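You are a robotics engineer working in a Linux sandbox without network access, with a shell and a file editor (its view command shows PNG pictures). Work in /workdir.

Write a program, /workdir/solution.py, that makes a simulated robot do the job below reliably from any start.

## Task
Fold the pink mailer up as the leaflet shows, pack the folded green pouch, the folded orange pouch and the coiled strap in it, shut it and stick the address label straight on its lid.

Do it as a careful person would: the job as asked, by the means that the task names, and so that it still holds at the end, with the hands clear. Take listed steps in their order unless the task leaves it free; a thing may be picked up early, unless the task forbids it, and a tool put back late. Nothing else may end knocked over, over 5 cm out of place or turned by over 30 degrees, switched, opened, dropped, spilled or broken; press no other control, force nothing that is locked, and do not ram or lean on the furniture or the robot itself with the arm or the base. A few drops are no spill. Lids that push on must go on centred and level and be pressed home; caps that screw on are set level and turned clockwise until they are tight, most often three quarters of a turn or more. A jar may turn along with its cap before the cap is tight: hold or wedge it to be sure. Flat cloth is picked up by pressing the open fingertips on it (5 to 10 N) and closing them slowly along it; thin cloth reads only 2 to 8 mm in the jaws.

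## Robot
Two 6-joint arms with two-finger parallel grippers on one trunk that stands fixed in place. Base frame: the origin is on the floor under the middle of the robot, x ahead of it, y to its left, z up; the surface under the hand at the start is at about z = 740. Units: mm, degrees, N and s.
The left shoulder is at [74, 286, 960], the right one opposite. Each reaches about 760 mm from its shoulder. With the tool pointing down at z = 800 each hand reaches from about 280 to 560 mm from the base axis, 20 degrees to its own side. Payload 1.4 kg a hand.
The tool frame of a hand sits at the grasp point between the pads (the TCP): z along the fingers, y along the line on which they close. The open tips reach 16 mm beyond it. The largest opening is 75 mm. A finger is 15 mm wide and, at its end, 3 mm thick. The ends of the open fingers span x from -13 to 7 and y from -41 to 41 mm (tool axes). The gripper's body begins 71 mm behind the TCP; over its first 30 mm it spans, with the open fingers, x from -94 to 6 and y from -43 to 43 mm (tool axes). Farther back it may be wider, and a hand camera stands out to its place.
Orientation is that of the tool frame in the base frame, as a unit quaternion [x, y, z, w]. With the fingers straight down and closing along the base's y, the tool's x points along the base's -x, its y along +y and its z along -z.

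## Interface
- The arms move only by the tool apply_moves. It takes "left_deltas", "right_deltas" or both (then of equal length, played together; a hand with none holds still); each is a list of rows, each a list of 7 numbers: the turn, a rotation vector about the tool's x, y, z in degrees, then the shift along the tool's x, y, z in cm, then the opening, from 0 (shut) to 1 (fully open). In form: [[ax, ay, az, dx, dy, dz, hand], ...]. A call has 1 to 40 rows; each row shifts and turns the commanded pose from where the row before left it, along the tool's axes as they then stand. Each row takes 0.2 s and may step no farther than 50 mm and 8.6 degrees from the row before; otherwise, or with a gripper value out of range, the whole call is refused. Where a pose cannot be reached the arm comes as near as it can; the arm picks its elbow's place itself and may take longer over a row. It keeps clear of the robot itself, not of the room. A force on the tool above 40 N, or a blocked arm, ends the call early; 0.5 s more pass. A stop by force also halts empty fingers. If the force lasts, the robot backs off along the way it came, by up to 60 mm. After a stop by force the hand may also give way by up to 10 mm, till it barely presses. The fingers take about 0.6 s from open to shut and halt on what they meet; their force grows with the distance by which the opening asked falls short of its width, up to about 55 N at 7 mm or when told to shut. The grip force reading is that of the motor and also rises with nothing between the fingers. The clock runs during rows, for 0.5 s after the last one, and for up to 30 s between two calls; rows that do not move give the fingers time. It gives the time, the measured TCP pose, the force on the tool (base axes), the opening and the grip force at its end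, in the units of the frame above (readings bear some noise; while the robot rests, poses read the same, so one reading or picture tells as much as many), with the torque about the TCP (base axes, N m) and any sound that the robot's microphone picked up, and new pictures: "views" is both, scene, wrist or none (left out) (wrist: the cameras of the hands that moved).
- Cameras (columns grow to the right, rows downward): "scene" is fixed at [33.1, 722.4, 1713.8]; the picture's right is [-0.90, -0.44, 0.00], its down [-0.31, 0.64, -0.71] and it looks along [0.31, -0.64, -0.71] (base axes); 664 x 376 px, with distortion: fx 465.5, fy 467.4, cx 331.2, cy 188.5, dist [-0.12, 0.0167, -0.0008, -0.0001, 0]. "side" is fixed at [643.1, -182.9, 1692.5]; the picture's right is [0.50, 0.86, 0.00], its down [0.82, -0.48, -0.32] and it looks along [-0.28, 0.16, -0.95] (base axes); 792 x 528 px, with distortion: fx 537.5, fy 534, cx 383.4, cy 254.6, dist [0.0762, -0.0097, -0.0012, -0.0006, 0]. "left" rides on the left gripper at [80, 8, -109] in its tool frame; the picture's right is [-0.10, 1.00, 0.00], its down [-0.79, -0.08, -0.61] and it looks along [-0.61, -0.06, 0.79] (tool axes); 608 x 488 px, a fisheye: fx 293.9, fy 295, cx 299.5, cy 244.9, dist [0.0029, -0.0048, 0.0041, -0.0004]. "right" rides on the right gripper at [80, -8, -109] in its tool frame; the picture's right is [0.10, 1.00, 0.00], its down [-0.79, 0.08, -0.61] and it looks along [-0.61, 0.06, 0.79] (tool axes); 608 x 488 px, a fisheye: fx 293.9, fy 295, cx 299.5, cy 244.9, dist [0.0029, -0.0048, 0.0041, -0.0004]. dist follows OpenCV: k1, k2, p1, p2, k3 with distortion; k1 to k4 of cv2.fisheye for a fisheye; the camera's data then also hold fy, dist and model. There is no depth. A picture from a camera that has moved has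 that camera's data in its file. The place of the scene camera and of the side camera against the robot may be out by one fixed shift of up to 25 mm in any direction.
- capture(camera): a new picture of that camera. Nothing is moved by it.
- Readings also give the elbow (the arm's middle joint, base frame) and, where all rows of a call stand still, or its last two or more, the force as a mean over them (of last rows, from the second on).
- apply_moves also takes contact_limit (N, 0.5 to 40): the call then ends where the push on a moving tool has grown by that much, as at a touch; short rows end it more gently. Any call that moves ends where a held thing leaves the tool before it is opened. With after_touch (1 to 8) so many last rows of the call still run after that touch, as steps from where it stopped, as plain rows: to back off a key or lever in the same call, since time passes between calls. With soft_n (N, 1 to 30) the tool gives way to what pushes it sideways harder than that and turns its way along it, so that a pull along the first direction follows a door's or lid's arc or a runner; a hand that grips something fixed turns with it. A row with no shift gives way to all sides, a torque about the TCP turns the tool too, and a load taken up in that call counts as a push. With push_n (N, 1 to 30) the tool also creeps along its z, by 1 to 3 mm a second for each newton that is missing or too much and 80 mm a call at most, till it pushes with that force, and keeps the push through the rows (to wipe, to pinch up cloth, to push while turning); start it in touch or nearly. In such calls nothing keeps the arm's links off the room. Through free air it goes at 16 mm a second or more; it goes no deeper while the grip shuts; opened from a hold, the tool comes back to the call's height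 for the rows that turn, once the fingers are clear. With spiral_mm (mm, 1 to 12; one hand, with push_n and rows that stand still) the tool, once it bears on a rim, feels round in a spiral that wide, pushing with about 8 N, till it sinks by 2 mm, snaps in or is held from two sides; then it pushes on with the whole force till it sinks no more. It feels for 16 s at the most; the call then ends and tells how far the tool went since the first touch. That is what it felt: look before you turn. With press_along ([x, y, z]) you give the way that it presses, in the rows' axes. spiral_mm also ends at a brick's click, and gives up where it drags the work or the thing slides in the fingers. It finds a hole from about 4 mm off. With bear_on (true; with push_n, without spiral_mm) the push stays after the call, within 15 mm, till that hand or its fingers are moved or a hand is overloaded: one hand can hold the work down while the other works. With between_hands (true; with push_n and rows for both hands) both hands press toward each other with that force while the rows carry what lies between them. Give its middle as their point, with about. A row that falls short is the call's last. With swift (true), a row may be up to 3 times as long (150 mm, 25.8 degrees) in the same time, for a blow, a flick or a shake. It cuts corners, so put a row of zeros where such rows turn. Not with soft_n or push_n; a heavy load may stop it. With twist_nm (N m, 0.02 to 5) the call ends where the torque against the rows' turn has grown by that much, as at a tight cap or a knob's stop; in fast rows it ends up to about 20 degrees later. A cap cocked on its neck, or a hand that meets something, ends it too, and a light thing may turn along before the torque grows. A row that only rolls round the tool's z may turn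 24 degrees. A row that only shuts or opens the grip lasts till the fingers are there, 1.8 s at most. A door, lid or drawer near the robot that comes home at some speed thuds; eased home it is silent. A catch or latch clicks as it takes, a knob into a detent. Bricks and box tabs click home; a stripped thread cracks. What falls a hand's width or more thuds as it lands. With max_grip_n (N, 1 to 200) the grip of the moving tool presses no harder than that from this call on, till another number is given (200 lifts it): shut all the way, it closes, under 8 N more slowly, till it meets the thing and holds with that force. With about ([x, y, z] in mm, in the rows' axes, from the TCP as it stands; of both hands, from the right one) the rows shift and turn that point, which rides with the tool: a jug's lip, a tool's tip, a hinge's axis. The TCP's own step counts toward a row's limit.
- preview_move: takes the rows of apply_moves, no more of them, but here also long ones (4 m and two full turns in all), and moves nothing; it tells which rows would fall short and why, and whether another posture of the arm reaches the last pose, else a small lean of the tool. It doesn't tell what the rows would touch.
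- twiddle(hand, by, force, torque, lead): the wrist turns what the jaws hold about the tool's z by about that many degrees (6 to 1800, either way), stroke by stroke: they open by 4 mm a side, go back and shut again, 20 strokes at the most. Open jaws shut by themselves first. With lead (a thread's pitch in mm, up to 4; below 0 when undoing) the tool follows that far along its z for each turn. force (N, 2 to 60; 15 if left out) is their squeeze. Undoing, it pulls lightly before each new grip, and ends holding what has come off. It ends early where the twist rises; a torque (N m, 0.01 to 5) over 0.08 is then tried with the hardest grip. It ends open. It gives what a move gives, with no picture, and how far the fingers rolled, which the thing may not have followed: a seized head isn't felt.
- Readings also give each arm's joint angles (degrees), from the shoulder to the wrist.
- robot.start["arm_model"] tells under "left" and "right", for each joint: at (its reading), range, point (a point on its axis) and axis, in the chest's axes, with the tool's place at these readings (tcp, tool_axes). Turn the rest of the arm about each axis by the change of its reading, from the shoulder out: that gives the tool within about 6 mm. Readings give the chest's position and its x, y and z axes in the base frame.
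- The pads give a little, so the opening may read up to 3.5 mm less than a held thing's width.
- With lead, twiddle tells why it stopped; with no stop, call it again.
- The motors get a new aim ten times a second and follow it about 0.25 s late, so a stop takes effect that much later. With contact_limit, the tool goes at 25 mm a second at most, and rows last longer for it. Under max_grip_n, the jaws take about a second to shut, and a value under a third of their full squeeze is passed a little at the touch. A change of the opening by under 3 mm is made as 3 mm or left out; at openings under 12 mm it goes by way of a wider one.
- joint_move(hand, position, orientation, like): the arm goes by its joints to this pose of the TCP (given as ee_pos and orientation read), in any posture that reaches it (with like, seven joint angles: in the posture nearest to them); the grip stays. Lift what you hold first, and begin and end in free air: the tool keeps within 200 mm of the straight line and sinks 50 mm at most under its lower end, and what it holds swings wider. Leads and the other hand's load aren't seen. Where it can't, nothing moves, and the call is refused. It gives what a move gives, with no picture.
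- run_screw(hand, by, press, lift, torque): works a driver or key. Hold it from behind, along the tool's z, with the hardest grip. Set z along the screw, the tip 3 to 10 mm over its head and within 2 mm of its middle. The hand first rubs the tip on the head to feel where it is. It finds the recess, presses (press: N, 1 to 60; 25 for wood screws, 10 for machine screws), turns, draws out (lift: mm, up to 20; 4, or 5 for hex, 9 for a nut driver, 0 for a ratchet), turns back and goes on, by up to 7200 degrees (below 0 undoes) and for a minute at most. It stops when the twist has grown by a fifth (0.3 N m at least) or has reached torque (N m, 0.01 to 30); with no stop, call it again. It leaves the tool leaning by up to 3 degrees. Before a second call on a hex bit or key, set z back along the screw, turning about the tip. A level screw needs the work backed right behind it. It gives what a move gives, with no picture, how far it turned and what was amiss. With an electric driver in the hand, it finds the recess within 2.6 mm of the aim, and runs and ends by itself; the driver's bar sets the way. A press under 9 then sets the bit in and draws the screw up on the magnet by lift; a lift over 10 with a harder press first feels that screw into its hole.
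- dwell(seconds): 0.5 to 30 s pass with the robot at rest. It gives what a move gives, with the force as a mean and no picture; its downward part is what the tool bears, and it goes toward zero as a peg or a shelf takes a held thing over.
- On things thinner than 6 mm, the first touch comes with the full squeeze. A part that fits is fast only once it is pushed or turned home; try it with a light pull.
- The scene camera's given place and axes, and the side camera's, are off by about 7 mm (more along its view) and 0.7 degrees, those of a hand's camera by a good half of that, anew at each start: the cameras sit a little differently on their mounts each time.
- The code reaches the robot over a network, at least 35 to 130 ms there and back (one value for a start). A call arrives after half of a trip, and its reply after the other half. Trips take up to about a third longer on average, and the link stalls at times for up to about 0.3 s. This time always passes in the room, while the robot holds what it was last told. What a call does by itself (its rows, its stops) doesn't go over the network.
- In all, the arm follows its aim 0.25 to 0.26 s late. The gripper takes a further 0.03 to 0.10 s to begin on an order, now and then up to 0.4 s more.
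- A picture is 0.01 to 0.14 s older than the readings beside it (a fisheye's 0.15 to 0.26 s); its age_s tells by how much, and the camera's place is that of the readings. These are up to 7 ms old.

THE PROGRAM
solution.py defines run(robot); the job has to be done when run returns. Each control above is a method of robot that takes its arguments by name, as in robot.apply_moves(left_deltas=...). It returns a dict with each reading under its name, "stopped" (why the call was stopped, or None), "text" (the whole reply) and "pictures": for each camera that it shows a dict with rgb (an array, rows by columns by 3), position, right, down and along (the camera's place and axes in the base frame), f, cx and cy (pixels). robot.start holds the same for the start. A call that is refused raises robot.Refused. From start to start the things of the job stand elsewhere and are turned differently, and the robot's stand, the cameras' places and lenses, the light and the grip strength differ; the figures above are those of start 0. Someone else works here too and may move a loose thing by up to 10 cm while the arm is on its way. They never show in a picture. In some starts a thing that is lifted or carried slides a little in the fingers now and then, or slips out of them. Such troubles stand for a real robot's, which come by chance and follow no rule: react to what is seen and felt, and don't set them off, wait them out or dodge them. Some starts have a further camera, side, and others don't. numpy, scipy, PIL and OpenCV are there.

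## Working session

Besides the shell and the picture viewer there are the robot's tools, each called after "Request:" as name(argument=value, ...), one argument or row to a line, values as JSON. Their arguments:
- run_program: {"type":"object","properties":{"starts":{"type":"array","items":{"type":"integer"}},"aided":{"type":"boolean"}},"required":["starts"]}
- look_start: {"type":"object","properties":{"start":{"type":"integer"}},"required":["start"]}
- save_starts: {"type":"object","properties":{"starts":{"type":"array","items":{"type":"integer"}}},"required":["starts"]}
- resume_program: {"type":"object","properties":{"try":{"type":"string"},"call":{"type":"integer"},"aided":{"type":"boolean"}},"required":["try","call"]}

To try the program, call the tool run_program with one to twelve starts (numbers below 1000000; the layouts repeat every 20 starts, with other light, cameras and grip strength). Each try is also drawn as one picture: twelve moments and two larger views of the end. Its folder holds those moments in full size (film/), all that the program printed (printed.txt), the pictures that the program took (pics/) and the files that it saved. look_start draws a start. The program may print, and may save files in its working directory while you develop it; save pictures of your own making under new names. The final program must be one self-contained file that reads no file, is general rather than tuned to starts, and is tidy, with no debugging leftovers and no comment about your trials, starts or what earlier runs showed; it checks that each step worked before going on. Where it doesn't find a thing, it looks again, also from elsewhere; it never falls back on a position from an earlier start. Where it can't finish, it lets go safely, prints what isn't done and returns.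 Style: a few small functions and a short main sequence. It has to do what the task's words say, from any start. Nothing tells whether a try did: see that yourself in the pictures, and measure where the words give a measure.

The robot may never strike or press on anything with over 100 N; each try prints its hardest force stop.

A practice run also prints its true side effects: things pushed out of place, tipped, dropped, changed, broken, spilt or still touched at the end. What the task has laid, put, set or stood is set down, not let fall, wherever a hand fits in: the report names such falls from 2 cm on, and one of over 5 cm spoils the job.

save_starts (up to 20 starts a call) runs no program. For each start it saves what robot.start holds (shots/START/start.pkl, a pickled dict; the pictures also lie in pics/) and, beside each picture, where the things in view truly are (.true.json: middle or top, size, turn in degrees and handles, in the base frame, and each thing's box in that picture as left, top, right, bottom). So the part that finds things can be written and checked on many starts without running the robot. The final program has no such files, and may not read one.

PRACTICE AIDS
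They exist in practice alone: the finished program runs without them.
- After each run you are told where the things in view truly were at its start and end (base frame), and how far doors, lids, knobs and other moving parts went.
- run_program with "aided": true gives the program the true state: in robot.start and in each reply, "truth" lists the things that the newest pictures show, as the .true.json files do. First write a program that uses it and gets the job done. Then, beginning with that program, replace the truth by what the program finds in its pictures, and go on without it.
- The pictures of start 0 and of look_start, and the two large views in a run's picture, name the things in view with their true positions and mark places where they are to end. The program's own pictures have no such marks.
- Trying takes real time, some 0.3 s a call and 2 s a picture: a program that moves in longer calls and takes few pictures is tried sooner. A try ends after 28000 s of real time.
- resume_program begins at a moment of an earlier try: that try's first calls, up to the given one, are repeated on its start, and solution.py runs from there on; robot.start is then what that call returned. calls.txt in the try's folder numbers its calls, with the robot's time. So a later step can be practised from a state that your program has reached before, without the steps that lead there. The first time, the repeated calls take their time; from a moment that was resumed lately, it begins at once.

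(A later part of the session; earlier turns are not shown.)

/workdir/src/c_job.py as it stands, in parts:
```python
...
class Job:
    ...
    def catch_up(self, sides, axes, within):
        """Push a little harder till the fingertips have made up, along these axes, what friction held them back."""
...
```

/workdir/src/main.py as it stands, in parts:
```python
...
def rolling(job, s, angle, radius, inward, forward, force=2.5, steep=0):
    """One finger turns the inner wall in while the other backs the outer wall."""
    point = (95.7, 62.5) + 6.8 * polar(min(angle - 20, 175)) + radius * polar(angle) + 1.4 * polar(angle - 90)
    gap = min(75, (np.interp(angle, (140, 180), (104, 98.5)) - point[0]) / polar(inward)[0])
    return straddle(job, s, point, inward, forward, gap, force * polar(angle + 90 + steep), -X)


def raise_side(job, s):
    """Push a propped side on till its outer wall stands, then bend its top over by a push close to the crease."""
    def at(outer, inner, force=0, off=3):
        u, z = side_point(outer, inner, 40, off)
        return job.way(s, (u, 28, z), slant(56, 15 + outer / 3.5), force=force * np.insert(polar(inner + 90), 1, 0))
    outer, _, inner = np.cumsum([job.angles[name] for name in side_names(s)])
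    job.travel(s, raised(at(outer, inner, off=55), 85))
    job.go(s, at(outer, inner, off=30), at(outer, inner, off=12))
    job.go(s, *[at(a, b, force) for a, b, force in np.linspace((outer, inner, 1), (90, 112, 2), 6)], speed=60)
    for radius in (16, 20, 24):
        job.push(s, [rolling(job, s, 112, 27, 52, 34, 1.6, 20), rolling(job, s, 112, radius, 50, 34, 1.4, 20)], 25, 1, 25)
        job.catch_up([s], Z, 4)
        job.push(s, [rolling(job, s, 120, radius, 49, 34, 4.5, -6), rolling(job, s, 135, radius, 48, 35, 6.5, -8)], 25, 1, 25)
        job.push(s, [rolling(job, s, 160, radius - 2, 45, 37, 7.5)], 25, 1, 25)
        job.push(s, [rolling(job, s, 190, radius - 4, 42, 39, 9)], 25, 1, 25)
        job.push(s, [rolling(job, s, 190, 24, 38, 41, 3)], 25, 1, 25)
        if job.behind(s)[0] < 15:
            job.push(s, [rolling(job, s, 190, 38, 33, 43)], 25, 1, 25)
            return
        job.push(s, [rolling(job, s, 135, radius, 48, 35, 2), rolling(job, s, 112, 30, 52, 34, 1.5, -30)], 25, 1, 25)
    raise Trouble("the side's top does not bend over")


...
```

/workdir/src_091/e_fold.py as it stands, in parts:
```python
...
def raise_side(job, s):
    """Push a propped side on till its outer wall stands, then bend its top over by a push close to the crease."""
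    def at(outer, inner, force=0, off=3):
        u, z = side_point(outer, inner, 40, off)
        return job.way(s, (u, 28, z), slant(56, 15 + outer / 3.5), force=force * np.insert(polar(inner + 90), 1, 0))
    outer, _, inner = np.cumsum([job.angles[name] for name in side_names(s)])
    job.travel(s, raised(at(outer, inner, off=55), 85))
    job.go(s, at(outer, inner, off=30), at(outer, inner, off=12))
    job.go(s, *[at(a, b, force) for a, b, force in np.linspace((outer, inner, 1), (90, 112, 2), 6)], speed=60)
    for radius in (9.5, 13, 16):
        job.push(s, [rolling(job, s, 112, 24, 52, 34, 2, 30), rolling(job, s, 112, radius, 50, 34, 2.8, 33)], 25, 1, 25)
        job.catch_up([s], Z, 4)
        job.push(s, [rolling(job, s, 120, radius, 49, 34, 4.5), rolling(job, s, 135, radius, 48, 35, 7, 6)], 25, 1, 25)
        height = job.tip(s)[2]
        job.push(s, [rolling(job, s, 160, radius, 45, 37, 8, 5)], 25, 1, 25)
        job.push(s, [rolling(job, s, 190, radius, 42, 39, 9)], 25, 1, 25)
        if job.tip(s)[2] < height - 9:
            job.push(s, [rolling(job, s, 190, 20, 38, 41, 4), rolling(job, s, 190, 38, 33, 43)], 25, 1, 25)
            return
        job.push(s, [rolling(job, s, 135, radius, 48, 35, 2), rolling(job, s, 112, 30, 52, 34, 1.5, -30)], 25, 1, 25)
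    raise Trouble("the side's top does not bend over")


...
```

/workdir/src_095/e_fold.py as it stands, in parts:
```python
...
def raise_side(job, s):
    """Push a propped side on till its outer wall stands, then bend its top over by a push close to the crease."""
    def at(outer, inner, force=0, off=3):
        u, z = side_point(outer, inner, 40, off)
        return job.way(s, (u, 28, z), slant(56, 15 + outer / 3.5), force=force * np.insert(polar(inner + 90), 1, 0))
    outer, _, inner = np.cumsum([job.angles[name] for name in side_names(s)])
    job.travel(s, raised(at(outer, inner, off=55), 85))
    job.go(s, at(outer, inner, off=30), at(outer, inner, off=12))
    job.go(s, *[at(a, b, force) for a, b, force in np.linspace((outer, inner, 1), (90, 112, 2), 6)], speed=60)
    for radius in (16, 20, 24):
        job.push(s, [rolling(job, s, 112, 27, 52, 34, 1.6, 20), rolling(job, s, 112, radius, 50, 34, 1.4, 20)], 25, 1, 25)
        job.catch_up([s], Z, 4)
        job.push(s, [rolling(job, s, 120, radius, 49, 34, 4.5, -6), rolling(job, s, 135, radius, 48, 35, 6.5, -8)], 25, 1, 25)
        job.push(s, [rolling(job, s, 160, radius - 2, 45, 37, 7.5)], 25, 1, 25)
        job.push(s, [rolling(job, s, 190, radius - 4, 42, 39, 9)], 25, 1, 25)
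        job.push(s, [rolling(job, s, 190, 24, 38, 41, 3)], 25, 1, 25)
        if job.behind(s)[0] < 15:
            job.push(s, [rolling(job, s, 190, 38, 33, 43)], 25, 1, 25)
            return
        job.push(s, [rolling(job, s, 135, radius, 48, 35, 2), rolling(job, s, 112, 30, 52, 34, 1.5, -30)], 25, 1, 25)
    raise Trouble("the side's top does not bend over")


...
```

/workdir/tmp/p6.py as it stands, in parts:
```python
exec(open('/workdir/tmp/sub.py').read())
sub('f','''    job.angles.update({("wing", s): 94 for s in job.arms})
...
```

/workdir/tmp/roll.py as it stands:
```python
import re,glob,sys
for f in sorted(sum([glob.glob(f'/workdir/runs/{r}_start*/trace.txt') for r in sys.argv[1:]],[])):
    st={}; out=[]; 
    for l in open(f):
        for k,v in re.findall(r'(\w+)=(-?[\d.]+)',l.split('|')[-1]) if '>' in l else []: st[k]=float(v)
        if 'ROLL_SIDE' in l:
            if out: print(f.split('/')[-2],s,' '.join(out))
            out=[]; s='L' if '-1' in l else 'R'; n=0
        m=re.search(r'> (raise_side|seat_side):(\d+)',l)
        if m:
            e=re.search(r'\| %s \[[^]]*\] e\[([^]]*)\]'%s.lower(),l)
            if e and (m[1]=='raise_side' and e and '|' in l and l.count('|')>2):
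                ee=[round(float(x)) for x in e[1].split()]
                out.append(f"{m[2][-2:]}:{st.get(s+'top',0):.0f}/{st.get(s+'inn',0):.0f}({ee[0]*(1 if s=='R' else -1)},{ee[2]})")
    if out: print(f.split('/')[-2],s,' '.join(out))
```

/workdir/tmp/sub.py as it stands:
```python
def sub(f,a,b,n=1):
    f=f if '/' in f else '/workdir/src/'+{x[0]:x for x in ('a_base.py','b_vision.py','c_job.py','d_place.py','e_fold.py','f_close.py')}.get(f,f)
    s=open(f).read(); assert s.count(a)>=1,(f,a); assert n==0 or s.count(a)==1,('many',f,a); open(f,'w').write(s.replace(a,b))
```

```bash
cd /workdir; awk '$1>=372 && $1<=432' runs/095_start55/trace.txt | grep -v "rest:\|view:\|let_go\|^fit" | cut -c1-215 | sed -E 's/ +> / /; s/ g0.0//g; s/ 0d / /g'; python tmp/roll.py 095
```

```text
372  628 true_up_walls:1611>travel:754 | l [ -71 -129 115] e[-1 0 -1] F[-1 2 1] | 
373  630 true_up_walls:1612 | l [-68 -86 37] e[2 1 1] 1d F[-0 -0 1] | Lbe=87
374  631 true_up_walls:1613 | l [-70 -58 47] e[ 0 -0 1] F[-1 -1 -0] | Lfe=88 front=92
375  632 true_up_walls:1614 | l [-71 -94 128] e[-1 0 -3] F[ 0 -0 -2] | front=87 Lfe=87
376  636 raise_side:1668>travel:754 | l [-215  28 133] e[-0 -0 -1] F[ 2 -2 1] | Linn=17.8 Rtop=0.2 Ltop=1.4
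377  638 raise_side:1669 | l [-180  27  71] e[-1 -1 -2] F[-0 1 -0] | Lout=39.9
378  640 raise_side:1670 | l [-80 26 105] e[ 2 -2 -2] 1d F[-1 1 1] | Linn=23.2 Ltop=5.1 Lout=90.4 Lbe=90 Lfe=90
379  643 raise_side:1672 | r [ 47 -21  1] e[ 3 -5 -1] 1d F[ 1 -0 23] | l [-94 29 81] e[3 1 5] 1d F[-0 -2 1] g20.5 | Linn=26.2 Ltop=6.8
380  644 catch_up:776 | l [-95 28 79] e[2 0 2] 1d F[ 0 -0 2] g20.5 | Ltop=7 Linn=26 Lout=90
381  645 raise_side:1674 | r [ 44 -20  2] e[ 0 -4 -0] 1d F[ 6 -0 23] | l [-88 26 73] e[ 5 -2 4] 1d F[-4 -0 5] g32.6 | Ltop=14.2 Linn=37.7 Lout=90.4 box=(395, 5, -93, 0)
382  646 raise_side:1675 | r [ 46 -20  2] e[ 2 -4 -1] 1d F[ 3 0 24] | l [-89 25 59] e[ 0 -3 -2] 1d F[-0 3 6] g32.6 | Ltop=24.5 Linn=61.4
383  648 raise_side:1676 | r [ 51 -21  0] e[ 7 -5 -2] 2d F[-0 0 23] | l [-96 23 42] e[ -8 -5 -11] 3d F[2 1 5] g28.8 | Ltop=23.1 Lout=86.6 Linn=116.5 Lbe=89 Lfe=89
384  649 raise_side:1677 | r [ 50 -21  1] e[ 6 -5 -2] 2d F[-0 -0 24] | l [-89 22 37] e[ -7 -6 -11] 3d F[1 2 2] g42.2 | Linn=110.3 Lout=82.9 Ltop=18.2
385  650 raise_side:1679 | r [ 50 -21  1] e[ 6 -5 -2] 2d F[ 1 -1 23] | l [-83 20 31] e[ -8 -8 -12] 3d F[0 1 2] g56.6 | Linn=108.3 Lout=81.8 Ltop=18.1 Lfe=88
385   650  SEAT_SIDE -1
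386  653 seat_side:1702 | r [ 49 -22  0] e[ 5 -6 -2] 1d F[ 1 0 25] | l [-82 27 18] e[-3 -3 0] 1d F[-1 -2 3] g33.9 | Linn=132.5 Lout=90.4 Lbe=90 Ltop=19.9 Lfe=90 box=(395, 4, -93, 0)
387  655 seat_side:1704 | r [ 45 -18  3] e[ 1 -2 0] F[-1 0 10] | Linn=133.4 Lout=90.0 Ltop=17.9
388  658 seat_side:1706 | l [-94 30 18] e[-1 -0 -0] 1d F[1 0 0] g8.3 | Lout=90.5 Linn=122.6 Ltop=56.8
389  659 seat_side:1708 | l [-95 28 15] e[-2 -2 2] 1d F[ 0 -3 20] g8.3 | Lout=90.4 Linn=121.0 Ltop=58.5
390  661 seat_side:1710 | l [-95 28 15] e[-2 -2 2] 1d F[-1 -3 20] g8.3 | Linn=120.7 Ltop=58.9
391  662 seat_side:1710 | l [-96 26 13] e[-3 -4 0] 1d F[-1 -3 27] g8.3 | Linn=120.2 Ltop=59.3
392  664 seat_side:1710 | l [-99 22  8] e[-6 -8 -5] 2d F[-2 -3 29] g8.3 | Linn=120.0 Ltop=59.6
393  665 seat_side:1710 | l [-99 22  8] e[-6 -8 -5] 2d F[-1 -2 29] g8.3 | Linn=119.9 Ltop=59.7
394  668 seat_side:1714 | l [-83 31 19] e[-1 1 1] F[-1 -1 -1] g30.1 | Lbe=89 Linn=102.5 Lout=88.4 Ltop=56.0 Lfe=89
395  670 seat_side:1715 | l [-84 30 90] e[-2 0 -3] F[ 0 -0 -1] g29.8 | Linn=76.4 Ltop=35.8 Lbe=87 Lout=51.9 Lfe=87
396  672 roll_side:1737>release:1299 | r [ 44 -18 87] e[ 0 -2 -4] 1d F[ 1 -1 -2] | Linn=76.3 Lout=51.8
401   679  look (403,10,-91) err(-6,7,2) front=88 back=89 Lout=52 Ltop=47[36] Linn=63[76] Lbe=86 Lwing=0
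401   679 ROLL_SIDE -1
402  681 hold:1293>travel:754 | r [ 46 -17 91] e[ 2 -1 1] 1d F[1 2 0] | 
403  682 roll_side:1722>hold:1294 | r [ 44 -16 17] e[0 0 3] 1d F[-1 1 0] | Rtop=0.2 Ltop=35.8 Linn=76.3
404  685 roll_side:1722>hold:1295 | r [ 49 -22  1] e[ 5 -6 -2] 1d F[ 0 1 24] | 
405  688 raise_again:1689>travel:754 | l [-136  29 126] e[-1 1 1] F[ 1 -3 1] g62.1 | Linn=76.2 Lout=51.8
406  690 raise_again:1690 | l [-117  28  50] e[-0 0 -2] F[-1 0 -3] g62.1 | 
407  692 raise_again:1691 | r [ 46 -21  2] e[ 2 -5 -1] 1d F[ 2 -1 24] | l [-80 27 71] e[-1 -1 -2] F[-4 2 -1] g62.4 | Lbe=90 Lout=90.4 Lfe=90 back=87
408  694 raise_again:1692 | r [ 49 -22  0] e[ 5 -6 -2] 2d F[ 2 -1 25] | l [-81 25 39] e[-6 -3 -8] 2d F[-2 -2 3] g56.6 | Linn=85.3 Lbe=88 Ltop=34.3 Lout=77.3 Lfe=100 front=88
408   694  SEAT_SIDE -1
409   697   .. seat_side:1702 ['stopped in row 11 (right hand): the force on the tool passed its limit at 40 N (the readings are from after the stop); the commanded pose is now the measured one']
409  697 seat_side:1702 | r [ 47 -11  5] e[3 5 3] 2d F[-0 2 -1] | l [-76 41 45] e[ 3 11 27] 7d F[-0 1 1] g35.2 | Linn=110.6 Ltop=25.0 Lout=85.3 Lbe=89 Lfe=89 Rout=0.3 box=(404, -2, -97, 0)
409   697   TROUBLE stopped in row 11 (right hand): the force on the tool passed its limit at 40 N (the readings are from after the stop); the commanded pose is now the measured one
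409   697  TROUBLE stopped in row 11 (right hand): the force on the tool passed its limit at 40 N (the readings are from after the stop); the commanded pose is now the measured one
421   712 look (407,2,-93) err(-6,6,1) front=85 back=88 Rinn=21[18] Rbe=86 Lout=26[52] Ltop=46[20]
421   712 ROLL_SIDE -1
422  715 hold:1293>travel:754 | r [ 45 -18 91] e[ 1 -2 0] F[ 3 -3 -1] | 
423  716 roll_side:1722>hold:1294 | r [ 45 -17 17] e[ 1 -1 2] F[-0 1 0] | Rout=0.2 Rtop=0.2 Linn=76.1 Ltop=19.8
424  719 roll_side:1722>hold:1295 | r [ 50 -22  1] e[ 6 -6 -2] 1d F[ 2 -1 24] | 
425  722 raise_again:1689>travel:754 | l [-135  28 125] e[-0 -0 -0] F[ 0 -1 -2] g62.1 | Lout=51.7 Lbe=87
426  723 raise_again:1690 | l [-117  28  51] e[ 1 0 -1] F[ 0 2 -2] g62.1 | Ltop=22.3 Linn=82.3 Lout=50.9
427  726 raise_again:1691 | r [ 46 -20  2] e[ 2 -4 -0] 1d F[ 2 -1 24] | l [-82 27 69] e[-2 -1 -3] F[-3 -1 -0] g62.1 | Ltop=19.9 Linn=76.2 Lbe=90 Lout=90.4 Lfe=90
428  727 raise_again:1692 | r [ 50 -19  1] e[ 6 -3 -1] 1d F[ 0 -1 24] | l [-81 22 36] e[ -7 -6 -11] 2d F[-1 1 3] g56.3 | Linn=95.7 Lout=78.0 Lbe=89 Ltop=26.7 Lfe=88
428   727  SEAT_SIDE -1
429   730   .. seat_side:1702 ['stopped in row 7 (left hand): the held thing left the tool; the commanded pose is now the measured one']
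429  730 seat_side:1702 | r [ 44 -15  5] e[0 1 2] F[ 0 0 -0] | l [-81 25 26] e[-2 -5 8] 12d F[0 0 1] g47.7 | Linn=108.8 Lout=86.0 Ltop=30.1 Lfe=89 back=88 box=(402, -2, -94, 0)
430  732 seat_side:1702 | r [ 51 -21  1] e[ 7 -5 -2] 1d F[-1 1 24] | l [-83 24 18] e[-4 -6 -0] 1d F[-1 -4 4] g35.2 | Linn=114.8 Lout=88.8 Ltop=38.7 box=(401, -2, -94, 0)
431  733 seat_side:1704 | r [ 47 -18  3] e[ 3 -2 1] F[ 2 -1 9] | Linn=114.6 Lout=88.9 box=(402, -2, -94, 0)
432  736 seat_side:1706 | l [-96 28 17] e[-3 -2 -1] 1d F[0 1 0] g8.3 | Lout=90.5 Linn=122.5 Lbe=90 Ltop=56.9 Lfe=90 box=(402, -3, -94, 0)
095_start40 L 72:12/22(-7,10) 74:30/24(-3,1) 75:63/24(1,-6) 76:99/36(8,-14) 77:93/24(6,-6) 79:94/24(8,-10)
095_start40 R 72:9/16(-1,5) 74:32/24(-5,0) 75:67/23(-2,-6) 76:99/27(5,-8) 77:98/21(4,-8) 79:96/19(4,-9)
095_start44 L 72:10/21(-3,8) 74:23/26(-4,4) 75:51/26(1,-1) 76:98/33(9,-10) 77:97/24(5,-9) 79:94/22(6,-10)
095_start44 R 72:4/14(1,-3) 74:17/25(-4,-1) 75:46/26(-5,-1) 76:88/26(4,-6) 77:93/20(4,-4) 79:95/20(6,-7)
095_start45 L 72:10/19(-5,10) 74:28/24(-3,1) 75:50/23(0,0) 76:89/33(9,-8) 77:89/22(5,-4) 79:91/23(7,-7)
095_start45 R 72:11/21(-6,9) 74:30/24(-5,3) 75:55/24(-1,-1) 76:98/26(7,-6) 77:95/18(4,-4) 79:94/18(5,-6)
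095_start47 L 72:13/22(-6,8) 74:22/27(-5,4) 75:49/27(0,-1) 76:99/31(8,-11) 77:96/22(5,-9) 79:94/21(6,-10)
095_start47 R 72:7/19(-6,6) 74:20/27(-5,3) 75:42/28(-4,2) 76:88/34(6,-6) 77:94/23(4,-4) 79:93/24(7,-7)
095_start49 L 72:8/24(-4,5) 74:17/34(-5,4) 75:40/38(-1,-1) 76:98/39(7,-12) 77:95/30(7,-10) 79:92/29(7,-11)
095_start49 R 72:8/23(-3,5) 74:21/31(-5,3) 75:50/33(-2,-2) 76:84/37(5,-5) 77:87/27(4,-2) 79:88/27(6,-5)
095_start50 L 72:8/18(-2,7) 74:24/24(-3,3) 75:52/24(0,-2) 76:87/31(8,-6) 77:90/21(7,-4) 79:89/21(8,-4)
095_start50 R 72:11/18(-2,6) 74:26/24(-4,4) 75:48/24(0,1) 76:91/30(6,-6) 77:93/21(4,-5) 79:92/20(5,-6)
095_start51 L 72:9/19(-2,7) 74:29/24(-4,2) 75:52/24(0,-1) 76:99/30(8,-9) 77:98/21(6,-8) 79:96/20(7,-9)
095_start51 R 72:7/14(0,-1) 74:21/23(-4,0) 75:46/24(-5,0) 76:88/26(5,-5) 77:88/18(3,-2) 79:95/19(6,-6)
095_start54 L 72:10/22(-6,8) 74:27/26(-6,2) 75:52/27(-1,-2) 76:98/39(8,-11) 77:92/32(6,-8) 79:87/31(6,-9)
095_start54 R 72:7/15(-1,-5) 74:19/26(-8,0) 75:44/28(-9,0) 76:84/29(0,-5) 77:93/23(1,-4) 79:96/22(3,-6)
095_start55 L 72:7/26(-3,5) 74:14/38(-5,4) 75:24/61(0,-2) 76:23/116(8,-11) 77:18/110(7,-11) 79:18/108(8,-12)
095_start57 L 72:2/3(31,7) 74:3/5(35,4) 75:9/12(42,4) 76:6/11(30,-42) 77:6/11(28,-31) 81:7/11(-1,1) 72:7/11(0,0) 74:19/24(-8,1) 75:58/25(-5,-6) 76:87/28(3,-4) 77:89/25(4,-3) 79:97/21(6,-6)
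095_start57 R 72:7/18(-2,6) 74:22/27(-6,3) 75:43/28(-3,1) 76:84/35(5,-6) 77:92/23(5,-6) 79:92/24(8,-7)
095_start59 L 72:4/12(-3,-2) 74:21/24(-6,-1) 75:56/24(-7,-5) 76:77/30(-1,-4) 77:80/26(0,-2) 79:82/27(4,-3)
095_start59 R 72:8/19(-4,6) 74:23/27(-6,3) 75:44/28(-2,0) 76:90/35(7,-8) 77:92/23(5,-5) 79:93/24(8,-8)
```

```bash
cd /workdir; cat tmp/roll.py; cat > tmp/roll2.py <<'E'
import sys,glob,re
rows=[]
for run in sys.argv[1:]:
  for d in sorted(glob.glob(f'/workdir/runs/{run}_start*')):
    A={}; cur=None; mx={}
    for l in open(d+'/trace.txt'):
        for k,v in re.findall(r'\b([LR](?:top|inn))=(-?[\d.]+)(?![\d.\[])',l.split('|')[-1] if '>' in l and '|' in l else ''):
            A[k]=float(v)
            if cur is None: mx[k]=max(mx.get(k,0),float(v))
        m=re.search(r'raise_side:\d+>travel:\d+ \| ([lr])',l)
        if m: 
            s=m.group(1).upper(); cur=[d[-11:],s,mx.get(s+'top',0),mx.get(s+'inn',0),A.get(s+'top',0),A.get(s+'inn',0),[]]
        elif cur and re.search(r'> raise_side:\d+ \| r .* \| l ',l): cur[-1].append((A[cur[1]+'top'],A[cur[1]+'inn']))
        elif cur and 'SEAT_SIDE' in l: rows.append(cur); cur=None
for r in sorted(rows,key=lambda r:-max(i for t,i in r[-1])):
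    print(r[0],r[1],'max before %.0f/%.0f rest %.0f/%.0f |'%tuple(r[2:6]),*['%.0f/%.0f'%x for x in r[-1][:4]])
E
python tmp/roll2.py 095 092 091 | head -60; grep -n "curl" runs/095_start55/trace.txt | grep -v travel | cut -c1-170 | tail -22
```

```text
import re,glob,sys
for f in sorted(sum([glob.glob(f'/workdir/runs/{r}_start*/trace.txt') for r in sys.argv[1:]],[])):
    st={}; out=[]; 
    for l in open(f):
        for k,v in re.findall(r'(\w+)=(-?[\d.]+)',l.split('|')[-1]) if '>' in l else []: st[k]=float(v)
        if 'ROLL_SIDE' in l:
            if out: print(f.split('/')[-2],s,' '.join(out))
            out=[]; s='L' if '-1' in l else 'R'; n=0
        m=re.search(r'> (raise_side|seat_side):(\d+)',l)
        if m:
            e=re.search(r'\| %s \[[^]]*\] e\[([^]]*)\]'%s.lower(),l)
            if e and (m[1]=='raise_side' and e and '|' in l and l.count('|')>2):
                ee=[round(float(x)) for x in e[1].split()]
                out.append(f"{m[2][-2:]}:{st.get(s+'top',0):.0f}/{st.get(s+'inn',0):.0f}({ee[0]*(1 if s=='R' else -1)},{ee[2]})")
    if out: print(f.split('/')[-2],s,' '.join(out))
095_start55 L max before 11/38 rest 1/18 | 7/26 14/38 24/61 23/116
091_start39 L max before 14/27 rest 1/12 | 3/9 5/9 6/9 7/9
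091_start33 L max before 11/37 rest 1/16 | 10/28 15/37 40/41 98/38
095_start54 L max before 14/27 rest 1/12 | 10/22 27/26 52/27 98/39
095_start49 L max before 10/34 rest 1/15 | 8/24 17/34 40/38 98/39
091_start25 R max before 14/26 rest 1/11 | 12/23 27/23 64/22 86/29
091_start34 L max before 11/36 rest 1/17 | 9/27 20/35 45/38 86/26
095_start49 R max before 11/33 rest 1/14 | 8/23 21/31 50/33 84/37
095_start40 L max before 15/24 rest 1/10 | 12/22 30/24 63/24 99/36
091_start26 L max before 12/34 rest 1/15 | 10/26 19/34 49/35 97/35
095_start59 R max before 15/28 rest 1/12 | 8/19 23/27 44/28 90/35
095_start57 R max before 15/28 rest 1/12 | 7/18 22/27 43/28 84/35
095_start47 R max before 15/29 rest 1/12 | 7/19 20/27 42/28 88/34
095_start44 L max before 14/27 rest 1/12 | 10/21 23/26 51/26 98/33
095_start45 L max before 15/24 rest 1/10 | 10/19 28/24 50/23 89/33
092_start38 L max before 14/30 rest 1/13 | 4/12 18/24 48/26 73/32
091_start34 R max before 12/35 rest 1/16 | 6/22 16/30 52/31 88/32
091_start36 L max before 15/27 rest 1/12 | 12/24 26/26 58/25 98/31
095_start50 L max before 15/26 rest 1/11 | 8/18 24/24 52/24 87/31
095_start47 L max before 16/26 rest 4/12 | 13/22 22/27 49/27 99/31
095_start59 L max before 15/29 rest 1/13 | 4/12 21/24 56/24 77/30
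091_start33 R max before 13/31 rest 1/14 | 9/22 20/29 42/30 88/30
095_start50 R max before 15/25 rest 4/10 | 11/18 26/24 48/24 91/30
095_start51 L max before 15/26 rest 1/10 | 9/19 29/24 52/24 99/30
095_start54 R max before 18/31 rest 5/13 | 7/15 19/26 44/28 84/29
091_start24 R max before 14/28 rest 1/13 | 2/13 5/13 9/13 14/13
095_start57 L max before 19/27 rest 7/12 | 2/3 3/5 9/12 6/11
095_start40 R max before 15/26 rest 3/11 | 9/16 32/24 67/23 99/27
092_start38 R max before 13/26 rest 1/12 | 6/16 20/26 38/26 88/27
091_start25 L max before 15/26 rest 3/11 | 12/21 25/24 47/24 98/27
095_start45 R max before 14/25 rest 1/11 | 11/21 30/24 55/24 98/26
095_start44 R max before 15/27 rest 1/12 | 4/14 17/25 46/26 88/26
095_start51 R max before 16/26 rest 4/11 | 7/14 21/23 46/24 88/26
091_start36 R max before 15/26 rest 4/11 | 12/19 30/23 59/23 99/25
091_start26 R max before 16/25 rest 4/11 | 13/20 28/23 54/23 99/25
091_start30 L max before 16/24 rest 4/10 | 13/17 29/20 57/20 92/24
091_start24 L max before 15/26 rest 1/11 | 12/22 33/23 60/22 73/16
091_start38 L max before 15/28 rest 1/12 | -2/4 2/8 1/8 1/8
217:193  259   > curl_side:1364>curl:1344 | r [189 -0  9] e[ 1 -0 -2] 0d F[-1 2 -1] g74.9 | 
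218:194  262   > curl_side:1364>curl:1345 | r [191 -0 -1] e[ 3 -0 -1] 2d F[-3 1 26] g74.2 | 
219:195  265   > curl_side:1364>curl:1346 | r [191  1 -1] e[ 5 1 -3] 0d F[ 5 -0 24] g62.7 | box=(326, -5, -92, 0)
220:196  268   > curl_side:1364>curl:1349 | r [181  0 16] e[ 4 0 -4] 0d F[ 1 0 22] g59.8 | Rinn=42 Rtop=3
221:197  270   > curl_side:1365>wait:780 | r [182  0 16] e[ 4 0 -4] 0d F[ 1 -0 22] g59.8 | 
222:198  273   > curl_side:1366>uncurl:1358 | r [179  0 76] e[ 2 0 -4] 1d F[ 1 -0 -1] g74.9 | Rinn=18 Rtop=0 box=(326, -4, -92, 0)
230:204  281   > curl_side:1364>curl:1344 | l [-189  1  13] e[-0 1 1] 1d F[0 0 1] g74.9 | 
231:205  284   > curl_side:1364>curl:1345 | l [-192  0  -1] e[-3 0 -1] 2d F[-0 0 26] g74.6 | 
232:206  287   > curl_side:1364>curl:1346 | l [-187  -1  0] e[-2 -1 -2] 1d F[-5 1 24] g66.9 | Ltop=1 box=(326, -3, -92, 0)
233:207   290  .. curl_side:1364>curl:1349 ['stopped in row 10 (left hand): the force on the tool passed its limit at 40 N (the readings are from after the stop); the com
234:207  290   > curl_side:1364>curl:1349 | l [-187  -3  25] e[-8 -3 4] 2d F[ 1 0 -0] g58.9 | Linn=7 Ltop=0 box=(326, -5, -92, 0)
244:218  305   > curl_side:1364>curl:1344 | l [-187  -0  13] e[ 1 -0 1] 0d F[-0 0 1] g74.9 | 
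245:219  307   > curl_side:1364>curl:1345 | l [-190  -0  -1] e[-2 -0 -1] 2d F[ 3 0 24] g74.6 | 
246:220  311   > curl_side:1364>curl:1346 | l [-188  -1  -0] e[-3 -1 -2] 1d F[-4 2 25] g67.5 | Linn=8 Ltop=1 box=(326, -1, -92, 0)
247:221  314   > curl_side:1364>curl:1349 | l [-179  -0  18] e[ 0 -0 -3] 0d F[-1 0 22] g63.4 | Linn=37 Ltop=11 box=(326, -2, -92, 0)
248:222  316   > curl_side:1365>wait:780 | l [-179  -0  18] e[-0 -0 -3] 0d F[-0 0 22] g63.4 | Linn=38 Ltop=10
249:223  319   > curl_side:1366>uncurl:1358 | l [-182  2  81] e[-2 2 0] 1d F[ 1 3 -1] g74.9 | Linn=16 Ltop=1
258:230  330   > lift_back:1432>curl:1344 | l [-108  88  16] e[2 2 4] 0d F[ 0 -0 1] g74.9 | 
259:231  333   > lift_back:1432>curl:1345 | l [-110  86  -2] e[ 0 0 -2] 1d F[-2 -5 24] g74.6 | 
260:232  337   > lift_back:1432>curl:1346 | l [-109  79  -1] e[ 1 -1 -4] 1d F[ 1 4 25] g64.6 | back=2 box=(327, -1, -92, 0)
261:233  338   > lift_back:1432>curl:1349 | l [-109  81  3] e[ 1 0 -3] 0d F[ 2 2 24] g64.6 | Lbe=6 back=8
263:235  343   > lift_back:1434>uncurl:1358 | l [-113  83  64] e[-3 2 -2] 1d F[ 0 1 -1] g74.6 | Lbe=1 lid=2 Lout=1 back=2 box=(324, 2, -91, 1)
```

```bash
cd /workdir; L=$(grep -n "ROLL_SIDE -1" runs/095_start57/trace.txt | head -1 | cut -d: -f1); tail -n +$L runs/095_start57/trace.txt | grep "raise_side\|catch_up\|\.\. " | head -20 | cut -c1-215 | sed -E 's/ +> / /; s/ g0.0//g; s/ 0d / /g'; for S in 55 49 54 57 59; do grep "ROLL_SIDE" runs/095_start$S/log.txt | head -2 | awk -v S=$S '{printf "%s:%s ", S, $1}'; done; for S in 33 34 26 39 24 38; do grep "ROLL_SIDE" runs/091_start$S/log.txt | awk -v S=$S '{printf "%s:%s(%s) ", S, $1, $4}'; done; cat src/build.sh
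```

```text
375  635 raise_side:1668>travel:754 | l [-218  27 134] e[-3 -1 2] F[ 0 -1 2] | Linn=11.7 Rtop=0.3 Ltop=6.7
376  636 raise_side:1669 | l [-183  27  72] e[-3 -1 0] F[-1 1 -1] | Lout=38.4
377  639 raise_side:1670 | l [-124  54  98] e[-42 26 -9] 9d F[-8 4 -0] | Linn=6.5 Ltop=4.4 front=88 Lout=64.2 Lbe=89 box=(416, -24, -103, 0)
378  641 raise_side:1672 | r [ 53 -17  2] e[ 9 -1 -1] 2d F[ 1 -1 25] | l [-128  55  84] e[-31 27  7] 8d F[-6 2 1] g20.9 | Linn=3.1 Ltop=1.9 Lwing=2 Lout=66.8 Rout=0.5 Lfe=87 box=(417, -26, -104, 0)
379  642 catch_up:776 | l [-127  53  79] e[-30 25  2] 8d F[-5 3 2] g20.9 | Linn=3 Ltop=2 Lout=67 Rout=0
380  644 raise_side:1674 | r [ 51 -16  3] e[7 0 0] 2d F[ 7 -0 23] | l [-128  52  73] e[-35 24  4] 8d F[-16  4  5] g31.3 | Linn=5.4 Ltop=3.1 Lout=65.3 Rout=0.5 Lbe=88 box=(418, -27, -105, 0)
381  646 raise_side:1675 | r [ 52 -16  3] e[8 0 0] 2d F[ 5 -0 24] | l [-131  54  65] e[-42 26  4] 8d F[-14  3 10] g33.8 | Linn=12.4 Ltop=9.0 Lout=59.4 Lwing=3 Lfe=86 box=(418, -28, -105, 0)
382  646 raise_side:1676 | r [ 58 -17  1] e[14 -1 -2] 3d F[ 2 -0 25] | l [-118  4  11] e[-30 -24 -42] 10d F[-3 -1 8] g28.8 | Lfe=88 Lout=72.2 Ltop=5.9 Rbe=83 Rout=0.4 Linn=10.9 back=90 box=(417, -28, -105, 
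383  648 raise_side:1677 | r [ 56 -19  1] e[12 -3 -2] 3d F[ 1 -1 25] | l [-109  8  17] e[-28 -20 -31] 9d F[-4 -2 -2] g42.5 | Lfe=90 Lout=90.3 Ltop=5.8 Lbe=90 Linn=10.7 box=(418, -28, -105, 0)
384  650 raise_side:1681 | r [ 54 -17  3] e[10 -1 -0] 2d F[ 2 0 24] | l [-93 25 86] e[ 1 -3 1] 1d F[0 1 0] g31.7 | Linn=11.4 Ltop=7.2 Lout=89.0 Lfe=89 Lwing=1 Lbe=89
385  651 raise_side:1672 | r [ 55 -18  2] e[11 -2 -1] 2d F[ 1 0 25] | l [-97 24 79] e[-0 -4 -0] 1d F[-1 -1 1] g22.7 | Lout=85.9
386  652 raise_side:1674 | r [ 52 -16  3] e[ 8 -0 0] 2d F[ 7 -0 26] | l [-84 19 71] e[ 8 -9 1] 3d F[-3 -1 3] g36.7 | Ltop=19.4 Linn=23.7 Lfe=90 Lout=90.4 Lbe=90
387  654 raise_side:1675 | r [ 53 -16  3] e[ 9 -0 0] 2d F[ 4 -1 24] | l [-83 16 55] e[ 5 -12 -6] 3d F[0 1 5] g37.1 | Ltop=57.9 Lout=90.3 Linn=24.9
388  656 raise_side:1676 | r [ 57 -18  1] e[13 -2 -2] 3d F[ 0 1 26] | l [-89 17 46] e[ -3 -11 -4] 3d F[ 0 -1 10] g34.6 | Ltop=87.0 Lfe=89 Lout=84.4 Linn=27.7 Lbe=89 back=89
389  656 raise_side:1677 | r [ 56 -18  2] e[12 -2 -1] 2d F[ 2 -2 25] | l [-86 22 45] e[-4 -6 -3] 2d F[ 1 -1 4] g42.5 | Ltop=89.0 Lout=85.0 Linn=24.8
390  658 raise_side:1679 | r [ 56 -18  2] e[12 -2 -1] 2d F[ 1 -2 25] | l [-81 21 37] e[-6 -7 -6] 2d F[-1 -0 3] g56.9 | Ltop=96.8 Lfe=90 Lout=90.4 Linn=20.8 Lbe=90
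395   668   .. seat_side:1710 ['heard: click, click']
433  739 raise_side:1668>travel:754 | r [215 28 130] e[ 0 -0 1] 1d F[-0 1 1] | Linn=96.6 Lout=89.6 Ltop=82.6 Rtop=1.4
434  740 raise_side:1669 | r [181 26 71] e[ 0 -2 0] F[ 2 2 -2] | Rout=40.3
435  743 raise_side:1670 | r [ 81 24 106] e[-1 -4 -1] 1d F[ 2 -1 -0] | Rinn=17.5 Rtop=6.3 Rout=90.3
55:350 55:401 49:346 49:394 54:334 54:382 57:349 57:411 59:333 59:394 33:330(-1) 33:377(1) 34:409(-1) 34:457(1) 26:330(-1) 26:376(1) 39:357(-1) 39:425(-1) 39:448(-1) 39:470(-1) 24:328(-1) 24:378(1) 38:308(-1) 38:368(-1) 38:384(-1) #!/bin/sh
# build.sh [dev|exp [RESUME [STOP]]] -> solution.py
cd /workdir/src; cat a_base.py b_vision.py c_job.py d_place.py e_fold.py f_close.py > main.py
if [ -n "$1" ]; then (cat main.py; echo; echo "RESUME = ${2:-None}; STOP = '$3'"; [ "$1" = exp ] && cat exp.py; cat devtail.py) > ../solution.py; else cp main.py ../solution.py; fi
```

```bash
cd /workdir; cat > tmp/e1.py <<'E'
exec(open('/workdir/tmp/sub.py').read())
sub('e', '''    for radius in (16, 20, 24):''', '''    for radius in (11, 16, 21):''')
sub('e', '''rolling(job, s, 120, radius, 49, 34, 4.5, -6), rolling(job, s, 135, radius, 48, 35, 6.5, -8)]''', '''rolling(job, s, 120, radius, 49, 34, 5.5, -8), rolling(job, s, 135, radius, 48, 35, 7.5, -10)]''')
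sub('e', '''rolling(job, s, 160, radius - 2, 45, 37, 7.5)''', '''rolling(job, s, 160, radius - 1, 45, 37, 8.5, -4)''')
sub('e', '''rolling(job, s, 190, radius - 4, 42, 39, 9)''', '''rolling(job, s, 190, radius, 42, 39, 9)''')
E
python tmp/e1.py; sh src/build.sh dev None pack
```

```text
(no output)
```

Request:
resume_program(
  try="095_start55",
  call=350,
  aided=true,
)

```text
start 55: the program ran to its end; ended at 871 s after 162 calls; force stops 3, the hardest at 40 N; side effects: none; picture: runs/096_start55/film.png
truly, at the start (base frame, mm): pink mailer middle [380.0, 85.0, 741.0], turned -78.0 degrees; folded green pouch middle [600.0, -187.0, 749.0], turned 40.0 degrees; pink mailer inside top [384.0, 86.0, 743.0], turned -78.0 degrees; folded orange pouch middle [467.0, -198.0, 749.0], turned -178.0 degrees; coiled strap middle [599.0, -76.0, 749.0], turned 105.0 degrees; address label middle [617.0, 423.0, 815.0], turned -97.0 degrees; pink mailer front wall middle [295.0, 66.0, 741.0], turned to 0.0 degrees (shut 90.0, open 0.0); pink mailer left front ear middle [271.0, 181.0, 741.0], turned to -0.0 degrees (shut 90.0, open 0.0); pink mailer right front ear middle [322.0, -48.0, 741.0], turned to -0.0 degrees (shut 90.0, open 0.0); pink mailer left outer wall middle [353.0, 208.0, 741.0], turned to -0.0 degrees (shut 90.0, open 0.0); pink mailer right inner wall middle [422.0, -104.0, 741.0], turned to 0.0 degrees (shut 90.0, open 0.0); pink mailer left wall top middle [346.0, 241.0, 741.0], turned to 0.0 degrees (shut 90.0, open 0.0); pink mailer right wall top middle [414.0, -72.0, 741.0], turned to 0.0 degrees (shut 90.0, open 0.0); pink mailer right outer wall middle [407.0, -39.0, 741.0], turned to -0.0 degrees (shut 90.0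, open 0.0); pink mailer left inner wall middle [339.0, 274.0, 741.0], turned to 0.0 degrees (shut 90.0, open 0.0); pink mailer back wall middle [465.0, 104.0, 741.0], turned to -0.0 degrees (shut 90.0, open 0.0)
truly, at the end (base frame, mm): pink mailer middle [418.0, 35.0, 741.0], turned -86.0 degrees; folded green pouch middle [463.0, -442.0, 749.0], turned 12.0 degrees; pink mailer inside top [422.0, 35.0, 743.0], turned -86.0 degrees; folded orange pouch middle [445.0, -335.0, 749.0], turned -153.0 degrees; coiled strap middle [317.0, -332.0, 749.0], turned 129.0 degrees; address label middle [617.0, 423.0, 815.0], turned -97.0 degrees; pink mailer left wall top middle [412.0, 128.0, 803.0], turned to 83.6 degrees (shut 90.0, open 0.0); pink mailer left lid wing middle [465.0, 146.0, 858.0], turned to 1.0 degrees (shut 90.0, open 0.0); pink mailer right wall top middle [428.0, -99.0, 793.0], turned to 28.6 degrees (shut 90.0, open 0.0); pink mailer right inner wall middle [426.0, -72.0, 808.0], turned to 76.3 degrees (shut 90.0, open 0.0); pink mailer left outer wall middle [412.0, 131.0, 772.0], turned to 89.6 degrees (shut 90.0, open 0.0); pink mailer left inner wall middle [412.0, 124.0, 773.0], turned to 95.7 degrees (shut 90.0, open 0.0); pink mailer right front ear middle [394.0, -60.0, 770.0], turned to 87.7 degrees (shut 90.0, open 0.0); pink mailer right lid wing middle [480.0, -68.0, 858.0], turned to -0.1 degrees (shut 90.0, open 0.0); pink mailer right outer wall middle [426.0, -79.0, 766.0], turned to 51.8 degrees (shut 90.0, open 0.0); pink mailer right back ear middle [456.0, -56.0, 770.0], turned to 87.6 degrees (shut 90.0, open 0.0)
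truly, parts that move: pink mailer front wall turns from 90 (shut) to 0 (open) degrees: 0 at the start, 0 to 146.8 on the way, 91.2 at the end; pink mailer left front ear turns from 90 (shut) to 0 (open) degrees: -0 at the start, -27.9 to 154.7 on the way, 89.5 at the end; pink mailer right front ear turns from 90 (shut) to 0 (open) degrees: -0 at the start, -27.9 to 155.7 on the way, 87.7 at the end; pink mailer left outer wall turns from 90 (shut) to 0 (open) degrees: -0 at the start, -0.1 to 90.4 on the way, 89.6 at the end; pink mailer right inner wall turns from 90 (shut) to 0 (open) degrees: 0 at the start, 0 to 134 on the way, 76.3 at the end; pink mailer left wall top turns from 90 (shut) to 0 (open) degrees: 0 at the start, -0.5 to 97.1 on the way, 83.6 at the end; pink mailer right wall top turns from 90 (shut) to 0 (open) degrees: 0 at the start, 0 to 62.1 on the way, 28.6 at the end; pink mailer right outer wall turns from 90 (shut) to 0 (open) degrees: -0 at the start, -0.1 to 90.5 on the way, 51.8 at the end
roll a side over: stopped in row 10 (left hand): the force on the tool passed its limit at 40 N (the readings are from after the stop); the commanded pose is now the measured one
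roll a side over: stopped in row 4 (left hand): the force on the tool passed its limit at 40 N (the readings are from after the stop); the commanded pose is now the measured one
Stopped: could not roll a side over. Not done: fold sides, pack, close mailer, label mailer, check lid.
```

Request:
resume_program(
  try="095_start49",
  call=346,
  aided=true,
)

```text
start 49: the program ran to its end; ended at 726 s after 100 calls; force stops 0; side effects: none; picture: runs/097_start49/film.png
truly, at the start (base frame, mm): pink mailer middle [310.0, 214.0, 741.0], turned -94.0 degrees; folded green pouch middle [414.0, -67.0, 749.0], turned -103.0 degrees; pink mailer inside top [314.0, 214.0, 743.0], turned -94.0 degrees; folded orange pouch middle [514.0, -87.0, 749.0], turned 99.0 degrees; coiled strap middle [216.0, -46.0, 749.0], turned -65.0 degrees; address label middle [409.0, 485.0, 815.0], turned -86.0 degrees; pink mailer left front ear middle [233.0, 338.0, 741.0], turned to -0.0 degrees (shut 90.0, open 0.0); pink mailer left outer wall middle [320.0, 340.0, 741.0], turned to -0.0 degrees (shut 90.0, open 0.0); pink mailer front wall middle [224.0, 221.0, 741.0], turned to 0.0 degrees (shut 90.0, open 0.0); pink mailer left wall top middle [322.0, 374.0, 741.0], turned to 0.0 degrees (shut 90.0, open 0.0); pink mailer left back ear middle [404.0, 325.0, 741.0], turned to 0.0 degrees (shut 90.0, open 0.0); pink mailer left inner wall middle [325.0, 407.0, 741.0], turned to 0.0 degrees (shut 90.0, open 0.0); pink mailer back wall middle [397.0, 208.0, 741.0], turned to -0.0 degrees (shut 90.0, open 0.0); pink mailer right front ear middle [216.0, 103.0, 741.0], turned to -0.0 degrees (shut 90.0, open 0.0); pink mailer right outer wall middle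 [301.0, 88.0, 741.0], turned to -0.0 degrees (shut 90.0, open 0.0); pink mailer left lid wing middle [491.0, 308.0, 741.0], turned to 0.0 degrees (shut 90.0, open 0.0)
truly, at the end (base frame, mm): pink mailer middle [411.0, 2.0, 741.0], turned -93.0 degrees; folded green pouch middle [390.0, -322.0, 749.0], turned -154.0 degrees; pink mailer inside top [415.0, 1.0, 743.0], turned -93.0 degrees; folded orange pouch middle [515.0, -317.0, 749.0], turned -152.0 degrees; coiled strap middle [346.0, -416.0, 749.0], turned -31.0 degrees; address label middle [409.0, 485.0, 815.0], turned -86.0 degrees; pink mailer right lid wing middle [464.0, -108.0, 858.0], turned to 0.0 degrees (shut 90.0, open 0.0); pink mailer left lid wing middle [473.0, 106.0, 858.0], turned to 1.0 degrees (shut 90.0, open 0.0); pink mailer left wall top middle [415.0, 94.0, 803.0], turned to 82.1 degrees (shut 90.0, open 0.0); pink mailer right wall top middle [407.0, -91.0, 803.0], turned to 85.6 degrees (shut 90.0, open 0.0); pink mailer left front ear middle [383.0, 96.0, 771.0], turned to 89.5 degrees (shut 90.0, open 0.0); pink mailer left outer wall middle [415.0, 98.0, 772.0], turned to 89.6 degrees (shut 90.0, open 0.0); pink mailer right outer wall middle [407.0, -94.0, 772.0], turned to 89.5 degrees (shut 90.0, open 0.0); pink mailer left inner wall middle [415.0, 90.0, 773.0], turned to 97.2 degrees (shut 90.0, open 0.0); pink mailer right front ear middle [375.0, -89.0, 771.0], turned to 89.5 degrees (shut 90.0, open 0.0); pink mailer right inner wall middle [407.0, -87.0, 773.0], turned to 93.7 degrees (shut 90.0, open 0.0)
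truly, parts that move: pink mailer left front ear turns from 90 (shut) to 0 (open) degrees: -0 at the start, -27.8 to 154.1 on the way, 89.5 at the end; pink mailer left outer wall turns from 90 (shut) to 0 (open) degrees: -0 at the start, -0.1 to 90.4 on the way, 89.6 at the end; pink mailer front wall turns from 90 (shut) to 0 (open) degrees: 0 at the start, 0 to 146.4 on the way, 89.4 at the end; pink mailer left wall top turns from 90 (shut) to 0 (open) degrees: 0 at the start, 0 to 97.6 on the way, 82.1 at the end; pink mailer left back ear turns from 90 (shut) to 0 (open) degrees: 0 at the start, -46.4 to 153.3 on the way, 89.5 at the end; pink mailer left inner wall turns from 90 (shut) to 0 (open) degrees: 0 at the start, 0 to 105.7 on the way, 97.2 at the end; pink mailer back wall turns from 90 (shut) to 0 (open) degrees: -0 at the start, -0 to 152.7 on the way, 89.2 at the end; pink mailer right front ear turns from 90 (shut) to 0 (open) degrees: -0 at the start, -27.8 to 156.4 on the way, 89.5 at the end
Stopped: dev stop. Not done: pack, close mailer, label mailer, check lid.
```

```bash
cd /workdir; python tmp/roll.py 096 097; grep -h "heard\|stopped\|TROUBLE" runs/09[67]_*/log.txt | cut -c1-150
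```

```text
096_start55 L 73:8/28(-5,7) 75:16/38(-5,4) 76:36/48(0,-1) 77:91/46(8,-10) 78:86/36(5,-9) 80:83/35(7,-10)
096_start55 R 73:5/27(-3,4) 75:14/39(-6,4) 76:21/63(-2,-1) 77:20/119(8,-10) 78:16/112(7,-8) 80:15/110(8,-9)
097_start49 L 73:8/24(-2,7) 75:20/32(-4,4) 76:47/33(-1,-1) 77:91/33(8,-6) 78:87/25(4,-5) 80:88/25(8,-7)
097_start49 R 73:8/23(-4,7) 75:28/30(-6,2) 76:52/30(-3,-1) 77:90/33(5,-5) 78:92/25(5,-4) 80:90/24(6,-5)
390   659   .. seat_side:1711 ['heard: click, click']
453   778   .. seat_side:1703 ['stopped in row 10 (left hand): the force on the tool passed its limit at 40 N (the readings are from after the stop); 
453   778   TROUBLE stopped in row 10 (left hand): the force on the tool passed its limit at 40 N (the readings are from after the stop); the commande
453   778  TROUBLE stopped in row 10 (left hand): the force on the tool passed its limit at 40 N (the readings are from after the stop); the commanded
496   853   .. seat_side:1703 ['stopped in row 4 (left hand): the force on the tool passed its limit at 40 N (the readings are from after the stop); t
496   853   TROUBLE stopped in row 4 (left hand): the force on the tool passed its limit at 40 N (the readings are from after the stop); the commanded
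496   853  TROUBLE stopped in row 4 (left hand): the force on the tool passed its limit at 40 N (the readings are from after the stop); the commanded 
386   626   .. seat_side:1711 ['heard: click, click']
429   705   .. seat_side:1711 ['heard: click, click']
```

```bash
cd /workdir; grep "ROLL_SIDE" runs/096_start55/log.txt | head -3; cat > tmp/e1.py <<'E'
exec(open('/workdir/tmp/sub.py').read())
sub('e', '''    for radius in (11, 16, 21):''', '''    for radius in (6, 10, 14, 19):''')
sub('e', '''job.catch_up([s], Z, 4)''', '''job.catch_up([s], Z, 2.5)''')
sub('e', '''rolling(job, s, 120, radius, 49, 34, 5.5, -8), rolling(job, s, 135, radius, 48, 35, 7.5, -10)]''', '''rolling(job, s, 120, radius, 49, 34, 7, -8), rolling(job, s, 135, radius, 48, 35, 11, -12)]''')
sub('e', '''rolling(job, s, 160, radius - 1, 45, 37, 8.5, -4)''', '''rolling(job, s, 160, radius + 1, 45, 37, 11, -14)''')
sub('e', '''rolling(job, s, 190, radius, 42, 39, 9)''', '''rolling(job, s, 190, 12, 42, 39, 9, -5)''')
E
python tmp/e1.py; sh src/build.sh dev None pack; grep -n "def raise_side" -A22 src/e_fold.py | tail -14; ls runs/096_start55/state*
```

```text
350   578 ROLL_SIDE -1
397   671 ROLL_SIDE 1
445   761 ROLL_SIDE 1
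386-    for radius in (6, 10, 14, 19):
387-        job.push(s, [rolling(job, s, 112, 27, 52, 34, 1.6, 20), rolling(job, s, 112, radius, 50, 34, 1.4, 20)], 25, 1, 25)
388-        job.catch_up([s], Z, 2.5)
389-        job.push(s, [rolling(job, s, 120, radius, 49, 34, 7, -8), rolling(job, s, 135, radius, 48, 35, 11, -12)], 25, 1, 25)
390-        job.push(s, [rolling(job, s, 160, radius + 1, 45, 37, 11, -14)], 25, 1, 25)
391-        job.push(s, [rolling(job, s, 190, 12, 42, 39, 9, -5)], 25, 1, 25)
392-        job.push(s, [rolling(job, s, 190, 24, 38, 41, 3)], 25, 1, 25)
393-        if job.behind(s)[0] < 15:
394-            job.push(s, [rolling(job, s, 190, 38, 33, 43)], 25, 1, 25)
395-            return
396-        job.push(s, [rolling(job, s, 135, radius, 48, 35, 2), rolling(job, s, 112, 30, 52, 34, 1.5, -30)], 25, 1, 25)
397-    raise Trouble("the side's top does not bend over")
398-
399-
runs/096_start55/state350.pkl
runs/096_start55/state397.pkl
runs/096_start55/state445.pkl
runs/096_start55/state465.pkl
runs/096_start55/state488.pkl
runs/096_start55/state512.pkl
```

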